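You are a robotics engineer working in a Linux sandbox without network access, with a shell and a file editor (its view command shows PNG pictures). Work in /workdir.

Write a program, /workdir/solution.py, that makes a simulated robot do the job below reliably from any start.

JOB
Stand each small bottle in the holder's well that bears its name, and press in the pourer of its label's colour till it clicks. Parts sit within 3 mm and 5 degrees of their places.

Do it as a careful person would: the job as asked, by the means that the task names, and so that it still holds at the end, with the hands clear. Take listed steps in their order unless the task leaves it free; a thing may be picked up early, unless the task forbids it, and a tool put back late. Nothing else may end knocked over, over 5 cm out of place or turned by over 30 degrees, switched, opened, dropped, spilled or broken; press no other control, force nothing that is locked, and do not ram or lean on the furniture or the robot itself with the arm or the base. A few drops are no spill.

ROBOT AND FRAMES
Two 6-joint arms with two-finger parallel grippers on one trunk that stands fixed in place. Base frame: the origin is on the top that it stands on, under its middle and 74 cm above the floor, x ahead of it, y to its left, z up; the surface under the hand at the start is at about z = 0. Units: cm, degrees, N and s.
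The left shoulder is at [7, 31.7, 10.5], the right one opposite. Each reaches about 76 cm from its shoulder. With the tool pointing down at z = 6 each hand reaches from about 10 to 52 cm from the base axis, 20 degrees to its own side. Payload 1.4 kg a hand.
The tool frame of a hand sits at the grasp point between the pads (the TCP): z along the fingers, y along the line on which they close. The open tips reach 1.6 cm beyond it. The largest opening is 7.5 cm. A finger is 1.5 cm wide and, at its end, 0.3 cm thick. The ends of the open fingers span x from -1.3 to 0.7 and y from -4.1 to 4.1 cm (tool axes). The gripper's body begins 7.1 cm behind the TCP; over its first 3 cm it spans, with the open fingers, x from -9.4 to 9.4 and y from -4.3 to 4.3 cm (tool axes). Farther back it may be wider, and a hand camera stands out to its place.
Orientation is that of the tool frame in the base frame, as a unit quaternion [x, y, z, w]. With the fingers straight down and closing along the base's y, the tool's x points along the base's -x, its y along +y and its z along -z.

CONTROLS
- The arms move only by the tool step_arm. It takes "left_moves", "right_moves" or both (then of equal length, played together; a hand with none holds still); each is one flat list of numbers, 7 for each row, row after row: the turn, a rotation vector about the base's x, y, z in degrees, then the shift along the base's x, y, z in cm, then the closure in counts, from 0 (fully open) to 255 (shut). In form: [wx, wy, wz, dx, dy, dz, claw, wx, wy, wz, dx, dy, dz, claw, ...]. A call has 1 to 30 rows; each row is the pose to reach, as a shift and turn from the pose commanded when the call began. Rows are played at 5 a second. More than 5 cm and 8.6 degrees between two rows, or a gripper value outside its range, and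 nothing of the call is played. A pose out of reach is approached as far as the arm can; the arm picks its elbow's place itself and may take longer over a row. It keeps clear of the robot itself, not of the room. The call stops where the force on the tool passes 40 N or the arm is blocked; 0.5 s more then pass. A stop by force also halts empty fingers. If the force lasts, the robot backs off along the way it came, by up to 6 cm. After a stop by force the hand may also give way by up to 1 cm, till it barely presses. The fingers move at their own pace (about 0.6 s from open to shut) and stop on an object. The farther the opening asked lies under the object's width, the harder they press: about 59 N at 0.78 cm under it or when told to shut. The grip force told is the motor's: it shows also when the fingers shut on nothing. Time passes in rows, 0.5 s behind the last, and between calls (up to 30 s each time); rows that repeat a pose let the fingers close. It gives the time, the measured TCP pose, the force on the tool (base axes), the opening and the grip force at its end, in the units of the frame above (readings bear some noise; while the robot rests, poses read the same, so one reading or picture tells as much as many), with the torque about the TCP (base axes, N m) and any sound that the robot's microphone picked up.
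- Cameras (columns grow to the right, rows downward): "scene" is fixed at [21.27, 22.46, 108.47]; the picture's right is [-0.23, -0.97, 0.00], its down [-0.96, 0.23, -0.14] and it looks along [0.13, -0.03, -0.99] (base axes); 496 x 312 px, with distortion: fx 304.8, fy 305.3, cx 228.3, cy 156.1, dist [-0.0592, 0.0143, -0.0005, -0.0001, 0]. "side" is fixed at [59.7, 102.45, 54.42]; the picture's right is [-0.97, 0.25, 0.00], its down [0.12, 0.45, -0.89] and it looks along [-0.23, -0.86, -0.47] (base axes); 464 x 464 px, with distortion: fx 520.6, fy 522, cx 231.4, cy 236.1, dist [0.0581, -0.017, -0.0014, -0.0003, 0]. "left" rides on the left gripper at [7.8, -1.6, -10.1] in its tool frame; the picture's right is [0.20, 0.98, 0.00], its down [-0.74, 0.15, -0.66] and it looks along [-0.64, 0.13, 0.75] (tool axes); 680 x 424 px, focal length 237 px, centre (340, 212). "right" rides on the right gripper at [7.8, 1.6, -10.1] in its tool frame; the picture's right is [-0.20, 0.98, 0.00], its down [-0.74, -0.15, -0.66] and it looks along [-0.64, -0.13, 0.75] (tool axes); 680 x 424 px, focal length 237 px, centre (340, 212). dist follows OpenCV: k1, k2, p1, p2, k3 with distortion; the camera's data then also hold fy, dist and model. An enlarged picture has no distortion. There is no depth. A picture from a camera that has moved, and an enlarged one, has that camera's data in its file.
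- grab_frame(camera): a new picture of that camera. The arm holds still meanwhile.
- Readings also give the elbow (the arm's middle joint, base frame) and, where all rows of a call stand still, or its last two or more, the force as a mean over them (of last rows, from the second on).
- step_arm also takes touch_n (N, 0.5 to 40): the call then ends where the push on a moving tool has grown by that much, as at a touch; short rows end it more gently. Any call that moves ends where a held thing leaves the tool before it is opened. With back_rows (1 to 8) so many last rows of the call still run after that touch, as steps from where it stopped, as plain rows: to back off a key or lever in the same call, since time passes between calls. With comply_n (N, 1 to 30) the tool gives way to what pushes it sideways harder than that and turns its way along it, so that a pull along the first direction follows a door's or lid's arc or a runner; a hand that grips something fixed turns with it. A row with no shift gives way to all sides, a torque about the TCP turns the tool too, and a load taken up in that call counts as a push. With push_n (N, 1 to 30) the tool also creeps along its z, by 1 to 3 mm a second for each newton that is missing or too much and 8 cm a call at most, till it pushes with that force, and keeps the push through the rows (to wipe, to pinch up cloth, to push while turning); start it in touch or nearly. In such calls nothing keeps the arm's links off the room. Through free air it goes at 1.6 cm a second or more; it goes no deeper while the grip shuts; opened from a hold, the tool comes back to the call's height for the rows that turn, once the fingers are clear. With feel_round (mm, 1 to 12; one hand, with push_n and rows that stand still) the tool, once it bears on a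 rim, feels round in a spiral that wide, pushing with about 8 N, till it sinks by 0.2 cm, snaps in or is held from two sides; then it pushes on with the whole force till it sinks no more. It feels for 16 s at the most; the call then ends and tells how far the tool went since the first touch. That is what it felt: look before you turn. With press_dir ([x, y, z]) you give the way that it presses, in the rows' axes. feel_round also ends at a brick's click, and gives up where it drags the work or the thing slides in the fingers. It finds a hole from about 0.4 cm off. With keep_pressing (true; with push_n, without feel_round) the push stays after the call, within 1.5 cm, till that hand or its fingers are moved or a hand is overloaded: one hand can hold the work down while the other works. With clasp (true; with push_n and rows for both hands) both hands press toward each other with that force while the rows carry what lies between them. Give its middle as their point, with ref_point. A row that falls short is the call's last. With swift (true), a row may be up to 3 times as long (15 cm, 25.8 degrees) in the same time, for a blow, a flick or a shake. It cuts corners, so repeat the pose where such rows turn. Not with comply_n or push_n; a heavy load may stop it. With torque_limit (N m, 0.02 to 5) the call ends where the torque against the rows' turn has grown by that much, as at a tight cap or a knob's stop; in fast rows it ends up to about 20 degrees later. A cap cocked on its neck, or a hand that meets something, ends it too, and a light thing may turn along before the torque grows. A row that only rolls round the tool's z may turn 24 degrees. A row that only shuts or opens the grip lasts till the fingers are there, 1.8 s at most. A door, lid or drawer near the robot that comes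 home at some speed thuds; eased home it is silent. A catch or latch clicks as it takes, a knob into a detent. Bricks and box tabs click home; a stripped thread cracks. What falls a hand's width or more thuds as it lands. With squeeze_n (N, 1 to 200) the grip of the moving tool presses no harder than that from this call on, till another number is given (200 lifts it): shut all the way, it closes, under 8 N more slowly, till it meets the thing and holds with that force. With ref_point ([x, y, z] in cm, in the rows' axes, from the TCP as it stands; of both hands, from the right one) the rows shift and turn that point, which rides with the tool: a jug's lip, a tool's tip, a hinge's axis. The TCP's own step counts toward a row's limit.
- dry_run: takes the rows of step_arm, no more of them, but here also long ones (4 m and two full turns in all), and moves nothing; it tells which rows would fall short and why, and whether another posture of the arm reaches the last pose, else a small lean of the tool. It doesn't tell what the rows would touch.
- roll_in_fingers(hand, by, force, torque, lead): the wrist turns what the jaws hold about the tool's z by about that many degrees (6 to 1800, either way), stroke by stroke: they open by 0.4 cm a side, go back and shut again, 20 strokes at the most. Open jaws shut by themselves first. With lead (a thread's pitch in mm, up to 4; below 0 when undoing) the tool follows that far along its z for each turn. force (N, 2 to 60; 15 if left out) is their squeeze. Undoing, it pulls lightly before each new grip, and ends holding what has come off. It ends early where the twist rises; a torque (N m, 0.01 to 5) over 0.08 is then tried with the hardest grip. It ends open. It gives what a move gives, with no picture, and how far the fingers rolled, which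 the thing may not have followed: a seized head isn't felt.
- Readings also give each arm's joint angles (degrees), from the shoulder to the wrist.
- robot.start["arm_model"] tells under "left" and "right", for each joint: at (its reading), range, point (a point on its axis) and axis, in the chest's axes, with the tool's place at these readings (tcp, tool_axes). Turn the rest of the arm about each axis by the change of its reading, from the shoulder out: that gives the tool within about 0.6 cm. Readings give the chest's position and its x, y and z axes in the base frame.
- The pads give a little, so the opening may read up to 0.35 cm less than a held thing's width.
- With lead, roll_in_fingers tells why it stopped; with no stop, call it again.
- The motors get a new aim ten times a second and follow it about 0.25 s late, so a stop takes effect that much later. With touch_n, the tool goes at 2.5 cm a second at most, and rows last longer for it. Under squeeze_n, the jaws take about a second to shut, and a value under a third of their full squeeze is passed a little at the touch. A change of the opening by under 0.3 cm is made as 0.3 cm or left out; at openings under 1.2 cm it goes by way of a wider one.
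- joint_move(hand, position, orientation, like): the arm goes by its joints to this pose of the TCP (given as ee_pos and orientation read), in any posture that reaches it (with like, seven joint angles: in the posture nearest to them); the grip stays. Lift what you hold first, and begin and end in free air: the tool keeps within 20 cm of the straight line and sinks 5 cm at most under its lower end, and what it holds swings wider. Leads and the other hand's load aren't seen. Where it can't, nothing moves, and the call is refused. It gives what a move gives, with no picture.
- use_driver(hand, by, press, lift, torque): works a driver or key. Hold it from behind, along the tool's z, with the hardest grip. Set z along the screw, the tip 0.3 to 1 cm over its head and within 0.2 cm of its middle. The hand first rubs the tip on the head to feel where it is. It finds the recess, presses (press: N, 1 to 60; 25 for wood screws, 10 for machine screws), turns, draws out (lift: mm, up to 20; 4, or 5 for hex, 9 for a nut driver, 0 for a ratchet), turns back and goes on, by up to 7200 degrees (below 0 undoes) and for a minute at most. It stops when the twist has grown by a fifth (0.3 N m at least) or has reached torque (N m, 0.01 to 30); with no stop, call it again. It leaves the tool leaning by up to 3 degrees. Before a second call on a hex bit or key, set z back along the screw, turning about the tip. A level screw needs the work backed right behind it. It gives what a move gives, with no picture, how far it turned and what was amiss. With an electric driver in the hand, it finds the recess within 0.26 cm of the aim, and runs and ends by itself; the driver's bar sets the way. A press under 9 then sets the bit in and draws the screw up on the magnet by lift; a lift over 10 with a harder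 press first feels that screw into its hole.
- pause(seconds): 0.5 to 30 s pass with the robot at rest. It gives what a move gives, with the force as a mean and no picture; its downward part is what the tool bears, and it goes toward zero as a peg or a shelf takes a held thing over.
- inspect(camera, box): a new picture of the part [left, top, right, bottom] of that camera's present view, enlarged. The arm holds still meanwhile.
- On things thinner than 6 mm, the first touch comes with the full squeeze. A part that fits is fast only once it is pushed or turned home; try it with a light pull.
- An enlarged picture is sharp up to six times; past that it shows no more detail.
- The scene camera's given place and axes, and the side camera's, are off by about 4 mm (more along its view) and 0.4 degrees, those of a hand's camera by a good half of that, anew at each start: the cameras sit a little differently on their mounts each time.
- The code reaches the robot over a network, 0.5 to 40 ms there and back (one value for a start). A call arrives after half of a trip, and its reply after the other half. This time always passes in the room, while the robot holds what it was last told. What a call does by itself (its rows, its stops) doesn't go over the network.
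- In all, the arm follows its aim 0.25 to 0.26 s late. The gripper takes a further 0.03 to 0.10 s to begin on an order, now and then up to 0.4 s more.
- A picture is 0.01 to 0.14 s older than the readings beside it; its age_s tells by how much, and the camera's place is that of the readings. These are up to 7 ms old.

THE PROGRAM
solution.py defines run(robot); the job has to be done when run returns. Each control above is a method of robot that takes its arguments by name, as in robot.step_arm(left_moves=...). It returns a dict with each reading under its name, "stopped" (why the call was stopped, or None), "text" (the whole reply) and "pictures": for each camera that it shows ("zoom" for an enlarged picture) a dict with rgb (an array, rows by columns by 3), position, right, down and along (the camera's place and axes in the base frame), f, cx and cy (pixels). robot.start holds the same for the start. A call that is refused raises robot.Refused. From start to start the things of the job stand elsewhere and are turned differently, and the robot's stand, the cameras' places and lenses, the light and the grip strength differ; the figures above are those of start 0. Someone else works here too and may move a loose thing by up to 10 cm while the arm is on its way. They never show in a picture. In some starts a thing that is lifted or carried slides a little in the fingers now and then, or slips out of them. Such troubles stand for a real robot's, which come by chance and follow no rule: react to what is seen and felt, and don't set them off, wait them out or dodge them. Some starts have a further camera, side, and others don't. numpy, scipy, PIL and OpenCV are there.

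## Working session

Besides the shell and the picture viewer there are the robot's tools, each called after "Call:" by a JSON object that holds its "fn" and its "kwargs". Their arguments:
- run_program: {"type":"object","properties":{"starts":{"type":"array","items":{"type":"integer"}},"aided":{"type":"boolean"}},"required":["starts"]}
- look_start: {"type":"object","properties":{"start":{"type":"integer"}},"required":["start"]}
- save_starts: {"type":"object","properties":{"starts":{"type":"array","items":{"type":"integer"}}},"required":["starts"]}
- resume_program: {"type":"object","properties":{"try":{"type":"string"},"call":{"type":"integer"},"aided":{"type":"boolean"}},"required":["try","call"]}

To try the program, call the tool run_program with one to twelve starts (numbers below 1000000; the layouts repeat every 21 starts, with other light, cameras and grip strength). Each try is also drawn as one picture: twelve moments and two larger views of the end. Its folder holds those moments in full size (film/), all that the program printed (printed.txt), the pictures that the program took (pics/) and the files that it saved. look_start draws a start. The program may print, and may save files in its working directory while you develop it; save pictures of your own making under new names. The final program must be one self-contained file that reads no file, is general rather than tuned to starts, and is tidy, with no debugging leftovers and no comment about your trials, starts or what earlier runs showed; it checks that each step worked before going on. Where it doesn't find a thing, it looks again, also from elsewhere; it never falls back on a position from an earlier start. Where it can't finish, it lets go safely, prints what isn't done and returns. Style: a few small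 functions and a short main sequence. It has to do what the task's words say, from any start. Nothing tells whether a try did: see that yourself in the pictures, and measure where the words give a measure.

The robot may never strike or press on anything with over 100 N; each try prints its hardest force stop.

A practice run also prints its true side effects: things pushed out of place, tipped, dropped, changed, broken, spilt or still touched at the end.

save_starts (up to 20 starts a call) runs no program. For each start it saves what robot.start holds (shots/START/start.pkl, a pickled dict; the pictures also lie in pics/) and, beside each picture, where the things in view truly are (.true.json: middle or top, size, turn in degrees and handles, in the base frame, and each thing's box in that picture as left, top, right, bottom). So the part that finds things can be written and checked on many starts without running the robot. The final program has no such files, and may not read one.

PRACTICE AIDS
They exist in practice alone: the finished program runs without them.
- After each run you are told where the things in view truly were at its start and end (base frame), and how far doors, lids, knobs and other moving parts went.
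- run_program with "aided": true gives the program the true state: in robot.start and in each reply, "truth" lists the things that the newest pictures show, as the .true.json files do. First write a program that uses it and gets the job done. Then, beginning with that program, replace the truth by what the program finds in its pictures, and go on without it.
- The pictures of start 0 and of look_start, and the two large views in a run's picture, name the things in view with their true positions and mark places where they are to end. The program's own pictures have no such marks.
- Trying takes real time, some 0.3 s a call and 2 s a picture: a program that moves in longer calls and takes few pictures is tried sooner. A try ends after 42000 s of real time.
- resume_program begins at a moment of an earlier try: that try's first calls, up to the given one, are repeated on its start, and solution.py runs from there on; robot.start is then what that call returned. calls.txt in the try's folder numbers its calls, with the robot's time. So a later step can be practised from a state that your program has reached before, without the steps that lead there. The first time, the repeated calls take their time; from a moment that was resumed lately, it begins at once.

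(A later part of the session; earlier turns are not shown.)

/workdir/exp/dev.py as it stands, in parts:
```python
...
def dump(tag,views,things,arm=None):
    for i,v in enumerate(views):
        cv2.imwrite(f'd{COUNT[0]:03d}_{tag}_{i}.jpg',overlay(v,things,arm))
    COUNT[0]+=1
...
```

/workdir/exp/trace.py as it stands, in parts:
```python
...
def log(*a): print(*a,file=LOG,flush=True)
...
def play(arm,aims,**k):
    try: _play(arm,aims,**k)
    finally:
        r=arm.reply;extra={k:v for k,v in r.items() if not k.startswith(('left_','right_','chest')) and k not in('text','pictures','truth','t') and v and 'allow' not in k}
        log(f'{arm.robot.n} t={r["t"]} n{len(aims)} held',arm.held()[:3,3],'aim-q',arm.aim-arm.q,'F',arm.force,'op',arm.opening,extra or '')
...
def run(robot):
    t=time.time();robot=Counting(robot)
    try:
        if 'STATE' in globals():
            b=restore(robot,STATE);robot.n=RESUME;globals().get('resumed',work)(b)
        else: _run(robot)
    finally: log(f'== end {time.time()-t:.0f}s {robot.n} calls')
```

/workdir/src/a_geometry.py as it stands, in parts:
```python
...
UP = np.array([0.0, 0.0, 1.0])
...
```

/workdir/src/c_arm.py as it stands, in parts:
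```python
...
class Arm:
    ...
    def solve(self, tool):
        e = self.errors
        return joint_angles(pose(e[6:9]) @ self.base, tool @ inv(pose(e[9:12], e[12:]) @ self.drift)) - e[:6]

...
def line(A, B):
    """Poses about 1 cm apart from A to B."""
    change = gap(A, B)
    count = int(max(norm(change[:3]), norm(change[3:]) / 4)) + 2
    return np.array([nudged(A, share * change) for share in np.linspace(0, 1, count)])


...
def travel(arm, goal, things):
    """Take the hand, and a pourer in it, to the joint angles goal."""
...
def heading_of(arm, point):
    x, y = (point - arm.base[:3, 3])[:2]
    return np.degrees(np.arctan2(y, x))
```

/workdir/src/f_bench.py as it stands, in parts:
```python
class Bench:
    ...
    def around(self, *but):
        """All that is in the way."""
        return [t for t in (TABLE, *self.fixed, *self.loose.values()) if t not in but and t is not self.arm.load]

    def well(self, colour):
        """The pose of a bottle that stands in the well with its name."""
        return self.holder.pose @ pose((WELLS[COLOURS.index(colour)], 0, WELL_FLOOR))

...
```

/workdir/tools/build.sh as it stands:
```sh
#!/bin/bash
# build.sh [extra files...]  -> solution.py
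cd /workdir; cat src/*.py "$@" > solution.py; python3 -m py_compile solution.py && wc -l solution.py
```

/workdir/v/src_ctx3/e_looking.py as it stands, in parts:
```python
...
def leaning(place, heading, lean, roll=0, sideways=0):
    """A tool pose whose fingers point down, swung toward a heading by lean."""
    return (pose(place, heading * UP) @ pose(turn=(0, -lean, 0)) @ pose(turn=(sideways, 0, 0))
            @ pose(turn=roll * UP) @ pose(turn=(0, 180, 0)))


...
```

Call:
{"fn": "run_program", "kwargs": {"starts": [15,1,0,16]}}

```text
start 15: the program crashed; ended at 530 s after 409 calls; force stops 0; side effects: none; picture: runs/025_start15/film.png
truly, at the start (base frame, cm): spiced rum bottle middle [31.5, 5.8, 5.9], turned 54.0 degrees; peach syrup bottle middle [17.0, -13.3, 5.9], turned 1.0 degrees; basil syrup bottle middle [42.4, -36.7, 5.9], turned 92.0 degrees; cacao syrup bottle middle [52.5, -46.7, 5.9], turned -160.0 degrees; blue pourer middle [51.0, -14.9, 1.5], turned -99.0 degrees; orange pourer middle [14.5, 1.7, 1.5], turned -179.0 degrees; green pourer middle [15.5, -21.9, 1.5], turned 44.0 degrees; red pourer middle [38.1, -1.1, 1.5], turned -162.0 degrees; pourer block middle [31.1, -25.5, 1.4], turned -45.0 degrees; leaflet middle [57.2, 3.2, 13.3], turned -43.0 degrees
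truly, at the end (base frame, cm): spiced rum bottle middle [30.9, -7.7, 6.9], turned 45.0 degrees; peach syrup bottle middle [37.0, -13.7, 6.9], turned -52.0 degrees; basil syrup bottle middle [42.9, -19.6, 6.9], turned 102.0 degrees; cacao syrup bottle middle [48.9, -25.6, 6.9], turned -149.0 degrees; blue pourer middle [30.9, -7.6, 14.9], turned 76.0 degrees; orange pourer middle [14.5, 1.7, 1.5], turned -179.0 degrees; green pourer middle [15.5, -21.9, 1.5], turned 44.0 degrees; red pourer middle [21.1, -1.2, 1.5], turned 60.0 degrees; pourer block middle [31.1, -25.5, 1.4], turned -45.0 degrees; leaflet middle [57.2, 3.2, 13.3], turned -43.0 degrees
the red pourer is not where it was
the red bottle could not be lined up
the red bottle did not go into its well
the hand found no good stand at the blue pourer
Traceback (most recent call last):
  File "solution.py", line 1237, in advance
    step(bench, thing)
    ~~~~^^^^^^^^^^^^^^
  File "solution.py", line 1338, in g
    try: r=f(*a,**k)
           ~^^^^^^^^
  File "solution.py", line 1170, in press
    reach_for(bench, pourer, ASTRIDE)
    ~~~~~~~~~^^^^^^^^^^^^^^^^^^^^^^^^
  File "solution.py", line 1338, in g
    try: r=f(*a,**k)
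           ~^^^^^^^^
  File "solution.py", line 1029, in reach_for
    raise Setback(f"the hand found no good stand at the {thing}")
<run_path>.Setback: the hand found no good stand at the blue pourer

During handling of the above exception, another exception occurred:

Traceback (most recent call last):
  File "solution.py", line 1355, in run
    else: _run(robot)
          ~~~~^^^^^^^
  File "solution.py", line 1260, in run
    work(bench)
    ~~~~^^^^^^^
  File "solution.py", line 1251, in work
    while advance(bench, tries):
          ~~~~~~~^^^^^^^^^^^^^^
  File "solution.py", line 1242, in advance
    back_out(bench)
    ~~~~~~~~^^^^^^^
  File "solution.py", line 1338, in g
    try: r=f(*a,**k)
           ~^^^^^^^^
  File "solution.py", line 1229, in back_out
    arm.glide(arm.tool() @ pose(-6 * UP))
    ~~~~~~~~~^^^^^^^^^^^^^^^^^^^^^^^^^^^^
  File "solution.py", line 368, in glide
    raise Setback("a pose is out of reach")
<run_path>.Setback: a pose is out of reach

start 1: the program crashed; ended at 328 s after 196 calls; force stops 1, the hardest at 49 N; side effects: sp peach pourer is still touched; picture: runs/025_start1/film.png
truly, at the start (base frame, cm): spiced rum bottle middle [26.5, 12.8, 5.9], turned 95.0 degrees; peach syrup bottle middle [12.1, 6.2, 5.9], turned -68.0 degrees; basil syrup bottle middle [51.5, -9.6, 5.9], turned 152.0 degrees; cacao syrup bottle middle [43.7, -48.4, 5.9], turned 134.0 degrees; blue pourer middle [42.3, -20.3, 5.0], turned 15.0 degrees; orange pourer middle [33.9, 0.8, 1.5], turned 157.0 degrees; green pourer middle [54.5, -47.6, 1.5], turned -156.0 degrees; red pourer middle [34.0, -45.0, 1.5], turned 95.0 degrees; pourer block middle [31.1, -25.5, 1.4], turned -45.0 degrees; leaflet middle [64.2,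 0.0, 13.3], turned -43.0 degrees
truly, at the end (base frame, cm): spiced rum bottle middle [26.5, 12.8, 5.9], turned 95.0 degrees; peach syrup bottle middle [12.1, 6.2, 5.9], turned -68.0 degrees; basil syrup bottle middle [51.5, -9.6, 5.9], turned 152.0 degrees; cacao syrup bottle middle [43.7, -48.4, 5.9], turned 134.0 degrees; blue pourer middle [42.3, -20.3, 5.0], turned 15.0 degrees; orange pourer middle [34.3, 0.9, 8.0], turned 160.0 degrees; green pourer middle [54.5, -47.6, 1.5], turned -156.0 degrees; red pourer middle [34.0, -45.0, 1.5], turned 95.0 degrees; pourer block middle [31.1, -25.5, 1.4], turned -45.0 degrees; leaflet middle [64.2, 0.0, 13.3], turned -43.0 degrees
the hand found no good stand at the blue pourer
the hand found no good stand at the blue pourer
the hand found no good stand at the blue pourer
the arm was stopped: stopped in row 12 (right hand): the force on the tool passed its limit at 49 N (the readings are from after the stop); the commanded pose is now the measured one
the orange pourer cannot be brought to its place as it is held
Traceback (most recent call last):
  File "solution.py", line 1237, in advance
    step(bench, thing)
    ~~~~^^^^^^^^^^^^^^
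  File "solution.py", line 1338, in g
    try: r=f(*a,**k)
           ~^^^^^^^^
  File "solution.py", line 1134, in set_aside
    place = bring(bench, places, 3)
  File "solution.py", line 1338, in g
    try: r=f(*a,**k)
           ~^^^^^^^^
  File "solution.py", line 1057, in bring
    raise Setback(f"the {load} cannot be brought to its place as it is held")
<run_path>.Setback: the orange pourer cannot be brought to its place as it is held

During handling of the above exception, another exception occurred:

Traceback (most recent call last):
  File "solution.py", line 1355, in run
    else: _run(robot)
          ~~~~^^^^^^^
  File "solution.py", line 1260, in run
    work(bench)
    ~~~~^^^^^^^
  File "solution.py", line 1251, in work
    while advance(bench, tries):
          ~~~~~~~^^^^^^^^^^^^^^
  File "solution.py", line 1242, in advance
    back_out(bench)
    ~~~~~~~~^^^^^^^
  File "solution.py", line 1338, in g
    try: r=f(*a,**k)
           ~^^^^^^^^
  File "solution.py", line 1224, in back_out
    return set_aside(bench, arm.load)
  File "solution.py", line 1338, in g
    try: r=f(*a,**k)
           ~^^^^^^^^
  File "solution.py", line 1134, in set_aside
    place = bring(bench, places, 3)
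  File "solution.py", line 1338, in g
    try: r=f(*a,**k)
           ~^^^^^^^^
  File "solution.py", line 1057, in bring
    raise Setback(f"the {load} cannot be brought to its place as it is held")
<run_path>.Setback: the orange pourer cannot be brought to its place as it is held

start 0: the program crashed; ended at 85 s after 50 calls; force stops 0; side effects: sp rum pourer is still touched; picture: runs/025_start0/film.png
truly, at the start (base frame, cm): spiced rum bottle middle [64.8, 38.5, 5.9], turned -44.0 degrees; peach syrup bottle middle [23.2, 47.2, 5.9], turned 101.0 degrees; basil syrup bottle middle [15.1, -2.6, 5.9], turned 103.0 degrees; cacao syrup bottle middle [36.1, 12.8, 5.9], turned -69.0 degrees; blue pourer middle [47.0, 20.4, 1.5], turned 143.0 degrees; orange pourer middle [57.6, 44.7, 1.5], turned 96.0 degrees; green pourer middle [53.9, 42.4, 1.4], turned -153.0 degrees; red pourer middle [44.9, 26.0, 1.5], turned -15.0 degrees; pourer block middle [24.0, 32.5, 1.4], turned -135.0 degrees; leaflet middle [56.0, 5.7, 13.3], turned -138.0 degrees
truly, at the end (base frame, cm): spiced rum bottle middle [64.8, 38.5, 5.9], turned -44.0 degrees; peach syrup bottle middle [23.2, 47.2, 5.9], turned 101.0 degrees; basil syrup bottle middle [15.1, -2.6, 5.9], turned 103.0 degrees; cacao syrup bottle middle [36.1, 12.8, 5.9], turned -69.0 degrees; blue pourer middle [47.1, 20.5, 8.6], turned 139.0 degrees; orange pourer middle [57.6, 44.7, 1.5], turned 96.0 degrees; green pourer middle [53.9, 42.4, 1.4], turned -153.0 degrees; red pourer middle [44.9, 26.0, 1.5], turned -15.0 degrees; leaflet middle [56.0, 5.7, 13.3], turned -138.0 degrees; pourer block middle [24.0, 32.5, 1.4], turned -135.0 degrees
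no free way was found
Traceback (most recent call last):
  File "solution.py", line 1237, in advance
    step(bench, thing)
    ~~~~^^^^^^^^^^^^^^
  File "solution.py", line 1338, in g
    try: r=f(*a,**k)
           ~^^^^^^^^
  File "solution.py", line 1134, in set_aside
    place = bring(bench, places, 3)
  File "solution.py", line 1338, in g
    try: r=f(*a,**k)
           ~^^^^^^^^
  File "solution.py", line 1062, in bring
    travel(arm, arm.solve(goal), bench.around())
    ~~~~~~^^^^^^^^^^^^^^^^^^^^^^^^^^^^^^^^^^^^^^
  File "solution.py", line 425, in travel
    path = route(np.vstack([start, goal, nodes]), lambda q: q,
  File "solution.py", line 403, in route
    raise Setback("no free way was found")
<run_path>.Setback: no free way was found

During handling of the above exception, another exception occurred:

Traceback (most recent call last):
  File "solution.py", line 1355, in run
    else: _run(robot)
          ~~~~^^^^^^^
  File "solution.py", line 1260, in run
    work(bench)
    ~~~~^^^^^^^
  File "solution.py", line 1251, in work
    while advance(bench, tries):
          ~~~~~~~^^^^^^^^^^^^^^
  File "solution.py", line 1242, in advance
    back_out(bench)
    ~~~~~~~~^^^^^^^
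  File "solution.py", line 1338, in g
    try: r=f(*a,**k)
           ~^^^^^^^^
  File "solution.py", line 1224, in back_out
    return set_aside(bench, arm.load)
  File "solution.py", line 1338, in g
    try: r=f(*a,**k)
           ~^^^^^^^^
  File "solution.py", line 1134, in set_aside
    place = bring(bench, places, 3)
  File "solution.py", line 1338, in g
    try: r=f(*a,**k)
           ~^^^^^^^^
  File "solution.py", line 1062, in bring
    travel(arm, arm.solve(goal), bench.around())
    ~~~~~~^^^^^^^^^^^^^^^^^^^^^^^^^^^^^^^^^^^^^^
  File "solution.py", line 425, in travel
    path = route(np.vstack([start, goal, nodes]), lambda q: q,
  File "solution.py", line 403, in route
    raise Setback("no free way was found")
<run_path>.Setback: no free way was found

start 16: the program crashed; ended at 76 s after 48 calls; force stops 0; side effects: sp rum pourer is still touched; picture: runs/025_start16/film.png
truly, at the start (base frame, cm): spiced rum bottle middle [32.5, 4.7, 5.9], turned 33.0 degrees; peach syrup bottle middle [9.7, -10.0, 5.9], turned -39.0 degrees; basil syrup bottle middle [51.6, -12.0, 5.9], turned 25.0 degrees; cacao syrup bottle middle [48.2, -35.7, 5.9], turned -74.0 degrees; blue pourer middle [45.5, -5.6, 1.5], turned -20.0 degrees; orange pourer middle [18.9, 10.0, 1.5], turned 113.0 degrees; green pourer middle [32.4, -27.0, 4.8], turned -147.0 degrees; red pourer middle [38.6, -15.1, 3.0], turned 47.0 degrees; pourer block middle [30.1, -25.8, 1.4], turned -27.0 degrees; leaflet middle [53.8, 11.1, 13.3], turned -42.0 degrees
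truly, at the end (base frame, cm): spiced rum bottle middle [32.5, 4.7, 5.9], turned 33.0 degrees; peach syrup bottle middle [9.7, -10.0, 5.9], turned -39.0 degrees; basil syrup bottle middle [51.6, -12.0, 5.9], turned 25.0 degrees; cacao syrup bottle middle [48.2, -35.7, 5.9], turned -74.0 degrees; blue pourer middle [45.8, -5.4, 9.2], turned -19.0 degrees; orange pourer middle [18.9, 10.0, 1.5], turned 113.0 degrees; green pourer middle [32.4, -27.0, 4.8], turned -147.0 degrees; red pourer middle [38.6, -15.1, 3.0], turned 47.0 degrees; leaflet middle [53.8, 11.1, 13.3], turned -42.0 degrees; pourer block middle [30.1, -25.8, 1.4], turned -27.0 degrees
the blue pourer cannot be brought to its place as it is held
Traceback (most recent call last):
  File "solution.py", line 1237, in advance
    step(bench, thing)
    ~~~~^^^^^^^^^^^^^^
  File "solution.py", line 1338, in g
    try: r=f(*a,**k)
           ~^^^^^^^^
  File "solution.py", line 1134, in set_aside
    place = bring(bench, places, 3)
  File "solution.py", line 1338, in g
    try: r=f(*a,**k)
           ~^^^^^^^^
  File "solution.py", line 1057, in bring
    raise Setback(f"the {load} cannot be brought to its place as it is held")
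<run_path>.Setback: the blue pourer cannot be brought to its place as it is held

During handling of the above exception, another exception occurred:

Traceback (most recent call last):
  File "solution.py", line 1355, in run
    else: _run(robot)
          ~~~~^^^^^^^
  File "solution.py", line 1260, in run
    work(bench)
    ~~~~^^^^^^^
  File "solution.py", line 1251, in work
    while advance(bench, tries):
          ~~~~~~~^^^^^^^^^^^^^^
  File "solution.py", line 1242, in advance
    back_out(bench)
    ~~~~~~~~^^^^^^^
  File "solution.py", line 1338, in g
    try: r=f(*a,**k)
           ~^^^^^^^^
  File "solution.py", line 1224, in back_out
    return set_aside(bench, arm.load)
  File "solution.py", line 1338, in g
    try: r=f(*a,**k)
           ~^^^^^^^^
  File "solution.py", line 1134, in set_aside
    place = bring(bench, places, 3)
  File "solution.py", line 1338, in g
    try: r=f(*a,**k)
           ~^^^^^^^^
  File "solution.py", line 1057, in bring
    raise Setback(f"the {load} cannot be brought to its place as it is held")
<run_path>.Setback: the blue pourer cannot be brought to its place as it is held
```

```bash
cd /workdir; for s in 15 1 0 16; do echo "#### $s"; grep -v '^[0-9]\|^ look\|^saved\|>> \(reach_for\|take\|bring\|lower\|let_go\|line_up\)' runs/025_start$s/log.txt | cut -c1-420 | tr '\n' ';' | sed 's/;\(>>\|==\)/\n\1/g'; echo; done
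```

```text
#### 15
>> calibrate ('blue', 'orange', 'green', 'red') holder;<< calibrate 12.4s 
== survey 30s | None block [ 31.5 -25.9   0. ] 0 | blue bottle [32.   5.3  6. ] 0 | orange bottle [ 17.4 -13.7   6. ] 0 | green bottle [ 42.8 -37.2   6. ] 0 | red bottle [ 52.8 -47.3   6. ] 0 | blue pourer [ 52.6 -15.6   1.5] 90 | orange pourer [15.1  0.1  1.5] 90 | green pourer [ 15.  -21.5   1.5] 89 | red pourer [38.9 -2.7  1.5] 90
>> set_aside blue pourer;<< reach_for 11.8s (3, 0.25);<< take 15.1s ;<< bring 3.8s ;<< lower 3.3s 1.1196609149581662;<< let_go 4.2s ;<< set_aside 30.7s 
>> set_aside red pourer;<< reach_for 11.5s (3, 2.0);<< take 14.3s ;<< bring 3.1s ;<< lower 2.9s 0.9945016275428287;!! let_go the red pourer is not where it was;!! set_aside the red pourer is not where it was
>> back_out;<< back_out 1.8s 
== survey 28s | None block [ 31.5 -25.9   0. ] 0 | blue bottle [32.   5.3  6. ] 0 | orange bottle [ 17.4 -13.7   6. ] 0 | green bottle [ 42.8 -37.2   6. ] 0 | red bottle [ 52.8 -47.3   6. ] 0 | blue pourer [ 24.5 -34.3   1.5] 90 | orange pourer [15.1  0.1  1.5] 90 | green pourer [ 15.  -21.5   1.5] 89 | red pourer [22.5 -2.2  1.5] 90
>> stand blue bottle;<< reach_for 10.4s (5.4, 0.3);<< take 13.5s ;<< bring 2.1s ;<< line_up 5.5s ;<< lower 8.0s 3.142918697408827;<< let_go 4.2s ;<< stand 33.4s 
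>> stand orange bottle;<< reach_for 8.9s (5.4, 0.3);<< take 12.1s ;<< bring 3.5s ;<< line_up 4.5s ;<< lower 7.0s 2.9615806782100123;<< let_go 4.1s ;<< stand 31.2s 
>> stand green bottle;<< reach_for 7.6s (5.4, 0.3);<< take 11.1s ;<< bring 2.7s ;<< line_up 5.5s ;<< lower 8.6s 3.1079930787070387;<< let_go 4.0s ;<< stand 31.9s 
>> stand red bottle;<< reach_for 8.8s (5.4, 0.5);<< take 11.8s ;<< bring 2.8s ;!! line_up the red bottle could not be lined up;!! stand the red bottle could not be lined up
>> back_out
>> set_aside red bottle;<< bring 3.2s ;<< lower 3.8s 1.006438046673261;<< let_go 3.1s ;<< set_aside 13.3s ;<< back_out 14.9s 
== survey 24s | None block [ 31.5 -25.9  -0. ] 0 | blue bottle [31.3 -8.2  7. ] 0 | orange bottle [ 37.2 -14.2   7. ] 0 | green bottle [ 43.1 -20.1   7. ] 0 | red bottle [ 36.3 -42.7   6. ] 0 | blue pourer [ 24.5 -34.3   1.5] 90 | orange pourer [15.1  0.1  1.5] 90 | green pourer [ 15.  -21.5   1.5] 89 | red pourer [22.5 -2.2  1.5] 90
>> stand red bottle;<< reach_for 11.5s (5.4, 0.3);<< take 15.2s ;<< bring 3.3s ;<< line_up 6.2s ;<< lower 5.3s 1.9486374929421846;!! stand the red bottle did not go into its well
>> back_out
>> set_aside red bottle;<< bring 3.7s ;<< lower 3.3s 1.0732734561468658;<< let_go 3.4s ;<< set_aside 13.0s ;<< back_out 14.7s 
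== survey 24s | None block [ 31.5 -25.9  -0. ] 0 | blue bottle [31.3 -8.2  7. ] 0 | orange bottle [ 37.2 -14.2   7. ] 0 | green bottle [ 43.1 -20.1   7. ] 0 | red bottle [ 40.1 -42.6   6. ] 0 | blue pourer [ 24.5 -34.3   1.5] 90 | orange pourer [15.1  0.1  1.5] 90 | green pourer [ 15.  -21.5   1.4] 89 | red pourer [22.5 -2.2  1.5] 90
>> stand red bottle;<< reach_for 12.3s (5.4, 0.3);<< take 15.4s ;<< bring 2.5s ;<< line_up 6.9s ;<< lower 7.9s 2.920268527875483;<< let_go 3.5s ;<< stand 36.2s 
>> insert blue pourer;<< reach_for 9.5s (3, 0.0);<< take 12.6s ;<< bring 6.1s ;<< line_up 6.4s ;<< lower 7.0s 2.23813709470825;<< let_go 3.1s ;<< insert 35.2s 
>> press blue pourer;!! reach_for the hand found no good stand at the blue pourer;!! press the hand found no good stand at the blue pourer
>> back_out;!! back_out a pose is out of reach
== end 461s 409 calls;
#### 1
>> calibrate ('blue', 'orange', 'green', 'red') holder;<< calibrate 13.1s 
== survey 31s | None block [ 31.1 -25.9  -0. ] 0 | blue bottle [26.3 12.3  6. ] 0 | orange bottle [12.   5.8  6. ] 0 | green bottle [ 51.4 -10.    6. ] 0 | red bottle [ 43.7 -48.8   6. ] 0 | blue pourer [ 42.2 -20.7   3.8] 0 | orange pourer [33.3 -0.7  1.5] 90 | green pourer [ 54.9 -49.1   1.5] 90 | red pourer [ 32.8 -45.5   1.5] 90
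>> set_aside blue pourer;!! reach_for the hand found no good stand at the blue pourer;!! take the hand found no good stand at the blue pourer;!! set_aside the hand found no good stand at the blue pourer
>> back_out;<< back_out 2.1s 
== survey 24s | None block [ 31.1 -25.9  -0. ] 0 | blue bottle [26.3 12.4  6. ] 0 | orange bottle [12.   5.8  6. ] 0 | green bottle [ 51.4 -10.    6. ] 0 | red bottle [ 43.7 -48.8   6. ] 0 | blue pourer [ 42.2 -20.7   3.8] 0 | orange pourer [33.3 -0.7  1.5] 90 | green pourer [ 54.9 -49.1   1.5] 90 | red pourer [ 32.8 -45.5   1.5] 90
>> set_aside blue pourer;!! reach_for the hand found no good stand at the blue pourer;!! take the hand found no good stand at the blue pourer;!! set_aside the hand found no good stand at the blue pourer
>> back_out;<< back_out 2.0s 
== survey 24s | None block [ 31.1 -25.9  -0. ] 0 | blue bottle [26.3 12.4  6. ] 0 | orange bottle [12.   5.8  6. ] 0 | green bottle [ 51.4 -10.    6. ] 0 | red bottle [ 43.7 -48.8   6. ] 0 | blue pourer [ 42.2 -20.7   3.7] 0 | orange pourer [33.3 -0.7  1.5] 90 | green pourer [ 54.9 -49.2   1.5] 90 | red pourer [ 32.8 -45.5   1.5] 90
>> set_aside blue pourer;!! reach_for the hand found no good stand at the blue pourer;!! take the hand found no good stand at the blue pourer;!! set_aside the hand found no good stand at the blue pourer
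>> back_out;<< back_out 2.2s 
== survey 24s | None block [ 31.1 -25.9  -0. ] 0 | blue bottle [26.3 12.4  6. ] 0 | orange bottle [12.   5.8  6. ] 0 | green bottle [ 51.4 -10.    6. ] 0 | red bottle [ 43.7 -48.8   6. ] 0 | blue pourer [ 42.2 -20.7   3.8] 0 | orange pourer [33.3 -0.7  1.5] 90 | green pourer [ 54.9 -49.1   1.5] 90 | red pourer [ 32.8 -45.5   1.6] 90
>> set_aside blue pourer;!! reach_for the arm was stopped: stopped in row 12 (right hand): the force on the tool passed its limit at 49 N (the readings are from after the stop); the commanded pose is now the measured one;!! take the arm was stopped: stopped in row 12 (right hand): the force on the tool passed its limit at 49 N (the readings are from after the stop); the commanded pose is now the measured one;!! set_aside the arm was stopped: stopped in row 12 (right hand): the force on the tool passed its limit at 49 N (the readings are from after the stop); the commanded pose is now the measured one
>> back_out;<< back_out 2.4s 
== survey 24s | None block [ 31.  -25.9  -0. ] 0 | blue bottle [26.3 12.3  6. ] 0 | orange bottle [12.   5.7  6. ] 0 | green bottle [ 51.3 -10.    6. ] 0 | red bottle [ 43.7 -48.8   6. ] 0 | blue pourer [ 42.2 -20.7   3.8] 0 | orange pourer [33.3 -0.7  1.5] 90 | green pourer [ 55.  -49.1   1.5] 90 | red pourer [ 32.8 -45.5   1.5] 90
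>> set_aside orange pourer;<< reach_for 12.3s (3, 0.5);<< take 15.5s ;!! bring the orange pourer cannot be brought to its place as it is held;!! set_aside the orange pourer cannot be brought to its place as it is held
>> back_out
>> set_aside orange pourer;!! bring the orange pourer cannot be brought to its place as it is held;!! set_aside the orange pourer cannot be brought to its place as it is held;!! back_out the orange pourer cannot be brought to its place as it is held
== end 270s 196 calls;
#### 0
>> calibrate ('blue', 'orange', 'green', 'red') holder;<< calibrate 13.0s 
== survey 32s | None block [23.8 32.  -0. ] 0 | blue bottle [64.6 38.   6. ] 0 | orange bottle [23.  46.6  6. ] 0 | green bottle [15.  -3.1  6. ] 0 | red bottle [35.8 12.3  6. ] 0 | blue pourer [46.2 19.   1.5] 90 | orange pourer [56.2 44.1  1.5] 90 | green pourer [54.2 40.8  1.5] 90 | red pourer [44.9 26.7  1.5] 90
>> set_aside blue pourer;<< reach_for 14.9s (0.7, 2.75);<< take 18.0s ;!! bring no free way was found;!! set_aside no free way was found
>> back_out
>> set_aside blue pourer;!! bring no free way was found;!! set_aside no free way was found;!! back_out no free way was found
== end 86s 50 calls;
#### 16
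>> calibrate ('blue', 'orange', 'green', 'red') holder;<< calibrate 12.7s 
== survey 31s | None block [ 30.3 -25.9  -0. ] 0 | blue bottle [32.8  4.7  6. ] 0 | orange bottle [  9.9 -10.    6. ] 0 | green bottle [ 51.8 -12.1   6. ] 0 | red bottle [ 48.5 -35.8   6. ] 0 | blue pourer [46.1 -4.5  1.4] 89 | orange pourer [18.1  9.4  1.5] 90 | green pourer [ 32.6 -27.    3.7] 0 | red pourer [ 39.7 -16.    2.7] 68
>> set_aside blue pourer;<< reach_for 11.4s (3, 0.25);<< take 15.1s ;!! bring the blue pourer cannot be brought to its place as it is held;!! set_aside the blue pourer cannot be brought to its place as it is held
>> back_out
>> set_aside blue pourer;!! bring the blue pourer cannot be brought to its place as it is held;!! set_aside the blue pourer cannot be brought to its place as it is held;!! back_out the blue pourer cannot be brought to its place as it is held
== end 67s 48 calls;
```

```bash
cd /workdir; L=runs/025_start15/log.txt; awk '/>> set_aside red pourer/,/>> back_out/' $L | tail -22 | cut -c1-230; echo ......; awk '/>> stand red bottle/{n++} n==1' $L | awk '/>> line_up/,/!! line_up/' | cut -c1-230 | head -60
```

```text
<< reach_for 11.5s (3, 2.0)
71 t=106.4 n5 held [39.17 -2.89  2.41] aim-q [ 0.23 -1.16 -1.33  0.51 -0.7   0.47] F [ 1.43  0.72 -0.29] op 2.92 
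72 t=108.5 n8 held [39.77 -5.25  5.23] aim-q [ 0.24 -1.52 -1.26  0.98 -0.55  0.47] F [-0.2  0.4 -1.7] op 2.92 
<< take 14.3s 
>> bring
73 t=111.9 n12 held [25.62 -1.66  4.62] aim-q [ 0.33 -0.94  0.58 -0.91 -0.63  0.8 ] F [0.8 2.5 0.2] op 2.89 
<< bring 3.1s 
 look d025 hand [-0.  0.  0.  0. -0.  0.] | h 0.0  | pr [0.73 0.58] [-0.14  0.01 -0.15  0.41  2.83  1.2 ]
76 t=113.9 n7 held [25.77 -1.63  2.41] aim-q [-0.5   0.87  0.9  -0.99  0.87  0.71] F [-0.4  1.2  1.2] op 2.86 
>> lower
77 t=114.8 n2 held [25.68 -1.71  1.81] aim-q [-0.45  0.67  0.64 -0.67  0.89  0.51] F [-0.1  0.3  1.1] op 2.86 
78 t=115.8 n2 held [25.7  -1.7   1.81] aim-q [-0.42  0.68  0.63 -0.68  0.86  0.76] F [ 0.4 -1.  -0.3] op 2.86 
79 t=116.7 n2 held [25.71 -1.65  1.54] aim-q [-0.41  1.44  0.6  -0.64  0.76  1.05] F [-1.4 -1.1  5.5] op 2.86 
80 t=117.6 n2 held [25.71 -1.62  1.51] aim-q [-0.32  2.1   0.58 -0.82  0.56  0.88] F [-2.2 -2.8  6.7] op 2.86 
<< lower 2.9s 0.9945016275428287
>> let_go
81 t=119.7 n5 held [23.63 -0.42  2.49] aim-q [-0.4   2.19  0.65 -0.94  0.57  0.88] F [-0.05  0.08  0.11] op 5.05 
82 t=122.0 n9 held [25.31 -2.13  8.02] aim-q [-0.39 -1.1  -1.02  0.51  0.53  0.71] F [ 0.1  0.9 -1.4] op 5.05 
 look d026 hand [-0.   -0.1  -0.16  0.08  0.03  0.05] | h 3.9  | pr [0.09 0.14] [-0.4  -0.06  0.   -0.01 -0.01 -5.07]
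!! let_go the red pourer is not where it was
!! set_aside the red pourer is not where it was
>> back_out
......
>> line_up ('blue', 'orange', 'green', 'red') holder
 look d051 hand [-0.05 -0.02 -0.16  0.22 -0.06  0.09] | h 4.4  | br [0.52 0.51 0.6 ] [ 0.26 -0.03  0.15 -0.56  4.84  0.74]
219 t=297.8 n3 held [ 49.47 -26.24   4.12] aim-q [ 0.25 -2.73  0.75 -1.68 -0.55  0.81] F [ 4.1  1.3 -1.1] op 5.32 
220 t=298.9 n3 held [ 49.13 -26.17   3.96] aim-q [ 0.19 -2.61  0.3  -0.14 -0.47 -0.54] F [ 4.1  0.1 -2. ] op 5.32 
221 t=299.8 n2 held [ 49.24 -26.14   3.99] aim-q [ 0.19 -2.58  0.31 -1.91 -0.47 -0.44] F [ 3.4  0.5 -1.2] op 5.32 
222 t=300.9 n3 held [ 49.52 -26.19   4.09] aim-q [ 0.16 -2.35  0.09 -1.35 -0.63 -0.74] F [ 2.   0.9 -2. ] op 5.32 
 look d052 hand [ 0.01 -0.03  0.02  0.01  0.   -0.04] | h 4.3  | br [0.52 0.5  0.58] [-0.   -0.01  0.    0.2   0.04  0.35]
225 t=302.0 n2 held [ 49.25 -26.21   4.06] aim-q [ 0.2  -2.33  0.06 -0.27 -0.62 -0.72] F [ 2.4 -0.6 -2.8] op 5.32 
226 t=302.9 n2 held [ 49.26 -26.17   4.07] aim-q [ 0.21 -2.3   0.03 -0.26 -0.62 -0.81] F [ 2.7  0.4 -2.2] op 5.32 
 look d053 hand [ 0.02  0.03  0.01  0.01 -0.03  0.01] | h 4.2  | br [0.52 0.49 0.64] [-0.   -0.01 -0.    0.15 -0.    0.14]
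 look d054 hand [ 0.    0.   -0.    0.01  0.02 -0.02] | h 4.3  | br [0.53 0.5  0.65] [ 0.   -0.    0.    0.09  0.08  0.06]
 look d055 hand [-0.01  0.   -0.   -0.01 -0.03 -0.02] | h 4.2  | br [0.54 0.51 0.63] [ 0.   -0.   -0.    0.08  0.04 -0.06]
 look d056 hand [-0.    0.   -0.   -0.   -0.02 -0.01] | h 4.3  | br [0.52 0.48 0.66] [-0.    0.01  0.   -0.17 -0.04  0.06]
 look d057 hand [ 0.01 -0.    0.    0.03  0.05  0.01] | h 4.2  | br [0.54 0.49 0.66] [-0.   -0.   -0.    0.06 -0.02  0.05]
!! line_up the red bottle could not be lined up
```

```bash
cd /workdir; L=runs/025_start15/log.txt; awk '/>> stand red bottle/{n++} n==2' $L | awk '/>> line_up/,/!! stand/' | cut -c1-200 | head -40; echo .....; awk '/>> press blue/,0' $L | cut -c1-260
```

```text
>> line_up ('blue', 'orange', 'green', 'red') holder
 look d069 hand [ 0.05 -0.03 -0.    0.3  -0.27 -0.05] | h 4.9  | br [0.57 0.46 0.85] [ 0.01 -0.06  0.    0.14 -0.07  0.01]
282 t=374.3 n5 held [ 49.44 -26.18   4.16] aim-q [ 0.23  0.22  0.71 -1.22  0.62 -0.45] F [ 0.7 -0.7 -1.1] op 5.32 
283 t=375.2 n2 held [ 49.39 -26.17   3.99] aim-q [ 0.24  0.21  0.45 -0.98  0.63 -0.64] F [ 0.4  0.5 -0.8] op 5.32 
284 t=376.2 n2 held [ 49.4  -26.17   3.97] aim-q [ 0.25  0.18  0.46 -0.95  0.63 -0.81] F [ 0.2 -0.8 -1.8] op 5.32 
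285 t=377.1 n2 held [ 49.43 -26.12   3.9 ] aim-q [ 0.2   0.19  0.28 -0.74  0.61 -0.86] F [ 0.9 -0.5 -1.4] op 5.32 
286 t=378.0 n2 held [ 49.35 -26.12   3.9 ] aim-q [0.19 0.21 0.26 0.47 0.51 0.74] F [ 0.4  0.3 -1.7] op 5.32 
 look d070 hand [-0.08 -0.1  -0.04 -0.23 -0.07 -0.24] | h 5.2  | br [0.58 0.49 0.85] [ 0.   -0.    0.   -0.    0.04  0.04]
<< line_up 6.2s 
>> lower
289 t=379.2 n3 held [ 48.89 -26.16   3.57] aim-q [ 0.16  0.35 -0.08  0.12  0.54 -0.48] F [ 0.7 -0.2 -1.3] op 5.32 
290 t=380.4 n3 held [ 49.41 -26.12   3.2 ] aim-q [ 0.17  0.27 -0.14 -0.9   0.44  0.67] F [-1.4 -1.  -2.4] op 5.32 
291 t=381.3 n2 held [ 49.44 -26.15   3.01] aim-q [ 0.14  0.51 -0.13 -0.79  0.53  0.94] F [-0.4 -0.6  0.3] op 5.32 
292 t=382.2 n2 held [ 49.32 -26.15   2.38] aim-q [ 0.17  0.21 -0.15 -0.77  0.44  0.84] F [-1.2 -0.6 -2.8] op 5.32 
293 t=383.1 n2 held [ 49.4  -26.13   2.22] aim-q [ 0.14  0.73 -0.58 -0.23  0.43  0.74] F [ 0.5  0.9 -1.5] op 5.32 
294 t=384.0 n2 held [ 49.36 -26.14   2.05] aim-q [ 0.15  0.82 -0.59 -0.23  0.43  0.74] F [-0.9  0.3 -1.7] op 5.32 
<< lower 5.3s 1.9486374929421846
!! stand the red bottle did not go into its well
.....
>> press blue pourer
saved 392 press
>> reach_for blue pourer
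393 t=513.1 n5 held [ 26.5  -12.21  15.53] aim-q [-0.24 -0.14 -0.89  0.85  0.28  0.69] F [-0.32  1.07 -0.9 ] op 3.46 
394 t=516.1 n12 held [29.86 -9.27 23.13] aim-q [ 0.27  1.   -1.27  0.95  0.03  0.76] F [-1.4 -2.2 -1.1] op 3.46 
 look d091 hand [ 0.02  0.04 -0.04  0.15 -0.35 -0.2 ] | h 8.2  | bb [0.41 0.15 0.47]  | pb [0.87 0.29] [-0.19 -0.5  -0.21 -3.76  5.02  1.82]
397 t=517.9 n5 held [30.06 -9.55 23.17] aim-q [ 0.25  0.99 -1.24  0.79  0.02  0.76] F [-1.37 -1.56 -2.27] op 3.46 
398 t=519.9 n7 held [30.33 -8.93 22.61] aim-q [ 0.33  0.77  0.63 -0.56 -0.38  0.84] F [-0.8 -0.7  1.1] op 3.46 
 look d092 hand [-0.1  -0.06 -0.07  0.05 -0.06 -0.29] | h 4.8  | bb [0.38 0.17 0.48]  | pb [0.91 0.29] [-0.01  0.04 -0.06  0.25  0.32 -1.06]
401 t=521.7 n5 held [30.23 -9.03 22.55] aim-q [ 0.32  0.75  0.61 -0.56 -0.39  0.64] F [ 0.11 -0.18  1.03] op 3.46 
402 t=523.9 n8 held [30.34 -9.21 22.76] aim-q [-0.55  0.77 -0.87  0.54  0.88 -0.6 ] F [-1.5 -1.7 -2. ] op 3.46 
 look d093 hand [-0.09  0.07 -0.01 -0.33 -0.05  0.45] | h 8.2  | bb [0.37 0.27 0.46]  | pb [0.91 0.29] [ 0.05 -0.07  0.11 -0.72 -0.36  0.17]
405 t=525.8 n5 held [30.37 -9.15 22.84] aim-q [-0.53  0.75 -0.82  0.5   0.88 -0.5 ] F [-1.62 -1.06 -2.04] op 3.46 
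406 t=528.0 n8 held [30.43 -8.94 22.57] aim-q [-0.47 -1.29  0.9  -0.79  0.66 -0.55] F [0.7 1.6 1.1] op 3.46 
 look d094 hand [-0.11  0.04 -0.07 -0.13 -0.04  0.49] | h 10.8  | bb [0.36 0.33 0.41]  | pb [0.88 0.23] [ 0.02 -0.04 -0.07  0.19  0.1  -0.53]
!! reach_for the hand found no good stand at the blue pourer
!! press the hand found no good stand at the blue pourer
>> back_out
saved 408 back_out
409 t=530.1 n5 held [30.36 -9.01 22.49] aim-q [-0.44 -1.29  0.9  -0.8   0.62 -0.45] F [1.12 1.16 0.9 ] op 6.97 
!! back_out a pose is out of reach
== end 461s 409 calls
```

```bash
cd /workdir; cat > tools/embed.py <<'E'
import sys,base64,zlib,pickle,re
d=pickle.load(open(sys.argv[1],'rb'));d['rest']['overview']['rgb']=d['rest']['overview']['rgb'][:2,:2]
open('exp/state.py','w').write('import base64,zlib\nRESUME=%s\nSTATE=zlib.decompress(base64.b64decode(%r))\n'%(re.findall(r'state(\d+)',sys.argv[1])[0],base64.b64encode(zlib.compress(pickle.dumps(d)))))
E
python3 - <<'E'
from tools.sub import *
sub('exp/trace.py','''    finally: log(f'== end''','''    except Exception as e:
        import traceback;log(traceback.format_exc());print('CRASH',repr(e))
    finally: log(f'== end''')
E
grep -n 'saved' runs/025_start15/log.txt | head -3; grep -c . runs/025_start15/calls.txt; cat > exp/e9.py <<'E'
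def resumed(b):
    arm=b.arm;travel(arm,arm.solve(leaning(b.well('green')[:3,3]+17*UP,heading_of(arm,b.well('green')[:3,3]),60)),b.around())
    a0=arm.aim.copy();out={}
    rec=[]
    for d in np.r_[np.arange(0,2.5,.15),np.arange(2.5,-2.5,-.15),np.arange(-2.5,0,.15)]:
        arm.play([a0+d*np.array([1,-1,1,-1,1,1])]);rec.append((arm.aim-a0,arm.q-a0))
    out['fine']=rec
    rng=np.random.default_rng(1)
    for rows in (1,3,8):
        rec=[]
        for k in range(24):
            sg=rng.choice([-1,1],6);sg=np.where(np.abs(arm.q-a0)>1.5,-np.sign(arm.q-a0),sg);ch=sg*rng.uniform(.1,.9,6)
            q0=arm.q;lead0=arm.aim-arm.q;aim=q0+ch+sg*np.array([.25,1,.9,.8,.65,.7])
            arm.play(list(np.linspace(arm.aim,aim,rows+1)[1:])+[aim]);rec.append((q0,lead0,ch,aim,arm.q))
        out[rows]=rec
    pickle.dump(out,open('data.pkl','wb'))
E
python3 tools/embed.py runs/025_start15/state35.pkl; ls runs/025_start15/state*; tools/build.sh exp/dev.py exp/state.py exp/e9.py exp/trace.py
```

```text
39:saved 35 set_aside
71:saved 58 set_aside
106:saved 84 back_out
409
runs/025_start15/state105.pkl
runs/025_start15/state137.pkl
runs/025_start15/state169.pkl
runs/025_start15/state202.pkl
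runs/025_start15/state236.pkl
runs/025_start15/state237.pkl
runs/025_start15/state267.pkl
runs/025_start15/state294.pkl
runs/025_start15/state295.pkl
runs/025_start15/state325.pkl
runs/025_start15/state35.pkl
runs/025_start15/state359.pkl
runs/025_start15/state392.pkl
runs/025_start15/state408.pkl
runs/025_start15/state58.pkl
runs/025_start15/state84.pkl
1377 solution.py
```

Call:
{"fn": "resume_program", "kwargs": {"try": "025_start15", "call": 35}}

```text
start 15: the program ran to its end; ended at 211 s after 141 calls; force stops 0; side effects: none; picture: runs/026_start15/film.png
truly, at the start (base frame, cm): spiced rum bottle middle [31.5, 5.8, 5.9], turned 54.0 degrees; peach syrup bottle middle [17.0, -13.3, 5.9], turned 1.0 degrees; basil syrup bottle middle [42.4, -36.7, 5.9], turned 92.0 degrees; cacao syrup bottle middle [52.5, -46.7, 5.9], turned -160.0 degrees; blue pourer middle [51.0, -14.9, 1.5], turned -99.0 degrees; orange pourer middle [14.5, 1.7, 1.5], turned -179.0 degrees; green pourer middle [15.5, -21.9, 1.5], turned 44.0 degrees; red pourer middle [38.1, -1.1, 1.5], turned -162.0 degrees; pourer block middle [31.1, -25.5, 1.4], turned -45.0 degrees; leaflet middle [57.2, 3.2, 13.3], turned -43.0 degrees
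truly, at the end (base frame, cm): spiced rum bottle middle [31.5, 5.8, 5.9], turned 54.0 degrees; peach syrup bottle middle [17.0, -13.3, 5.9], turned 1.0 degrees; basil syrup bottle middle [42.4, -36.7, 5.9], turned 92.0 degrees; cacao syrup bottle middle [52.5, -46.7, 5.9], turned -160.0 degrees; blue pourer middle [51.0, -14.9, 1.5], turned -99.0 degrees; orange pourer middle [14.5, 1.7, 1.5], turned -179.0 degrees; green pourer middle [15.5, -21.9, 1.5], turned 44.0 degrees; red pourer middle [38.1, -1.1, 1.5], turned -162.0 degrees; pourer block middle [31.1, -25.5, 1.4], turned -45.0 degrees; leaflet middle [57.2, 3.2, 13.3], turned -43.0 degrees
```

```bash
cd /workdir; python3 - <<'E'
import pickle,numpy as np,cv2
np.set_printoptions(precision=2,suppress=True,linewidth=170)
d=pickle.load(open('runs/026_start15/data.pkl','rb'))
im=np.full((800,1500,3),255,np.uint8)
A=np.array([r[0] for r in d['fine']]);Q=np.array([r[1] for r in d['fine']])
for j in range(6):
    ox,oy=250*j+125,130
    cv2.line(im,(ox-120,oy+120),(ox+120,oy-120),(200,200,200));
    for a,q in zip(A[:,j],Q[:,j]): cv2.circle(im,(int(ox+a*45),int(oy-q*45)),2,(0,0,0),-1)
    for k,rows in enumerate((1,3,8)):
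        oy2=350+k*170;cv2.line(im,(ox-120,oy2),(ox+120,oy2),(200,200,200));cv2.line(im,(ox,oy2-80),(ox,oy2+80),(200,200,200))
        res=[]
        for q0,l0,ch,aim,q in d[rows]:
            rev=l0[j]*ch[j]<0
            cv2.circle(im,(int(ox+ch[j]*120),int(oy2-(aim[j]-q[j])*55)),3,(0,0,255) if rev else (255,0,0),-1)
            res.append((np.sign(ch[j]),aim[j]-q[j]))
        res=np.array(res);print(j,rows,[f'{res[res[:,0]==s,1].mean():.2f}±{res[res[:,0]==s,1].std():.2f}' for s in(-1,1)])
cv2.imwrite('v/a.png',im)
E
```

```text
0 1 ['-0.30±0.15', '0.23±0.19']
0 3 ['-0.30±0.13', '0.25±0.13']
0 8 ['-0.34±0.11', '0.32±0.12']
1 1 ['-0.74±0.27', '0.63±0.21']
1 3 ['-0.92±0.15', '0.76±0.14']
1 8 ['-0.91±0.11', '0.73±0.19']
2 1 ['-1.08±0.25', '0.86±0.29']
2 3 ['-1.07±0.16', '0.71±0.34']
2 8 ['-1.01±0.19', '0.80±0.13']
3 1 ['-1.10±0.20', '0.76±0.19']
3 3 ['-0.94±0.26', '0.92±0.17']
3 8 ['-0.92±0.14', '0.72±0.12']
4 1 ['-0.54±0.18', '0.54±0.24']
4 3 ['-0.54±0.24', '0.55±0.20']
4 8 ['-0.50±0.19', '0.47±0.22']
5 1 ['-0.62±0.16', '0.67±0.11']
5 3 ['-0.67±0.11', '0.67±0.13']
5 8 ['-0.59±0.10', '0.66±0.14']
```

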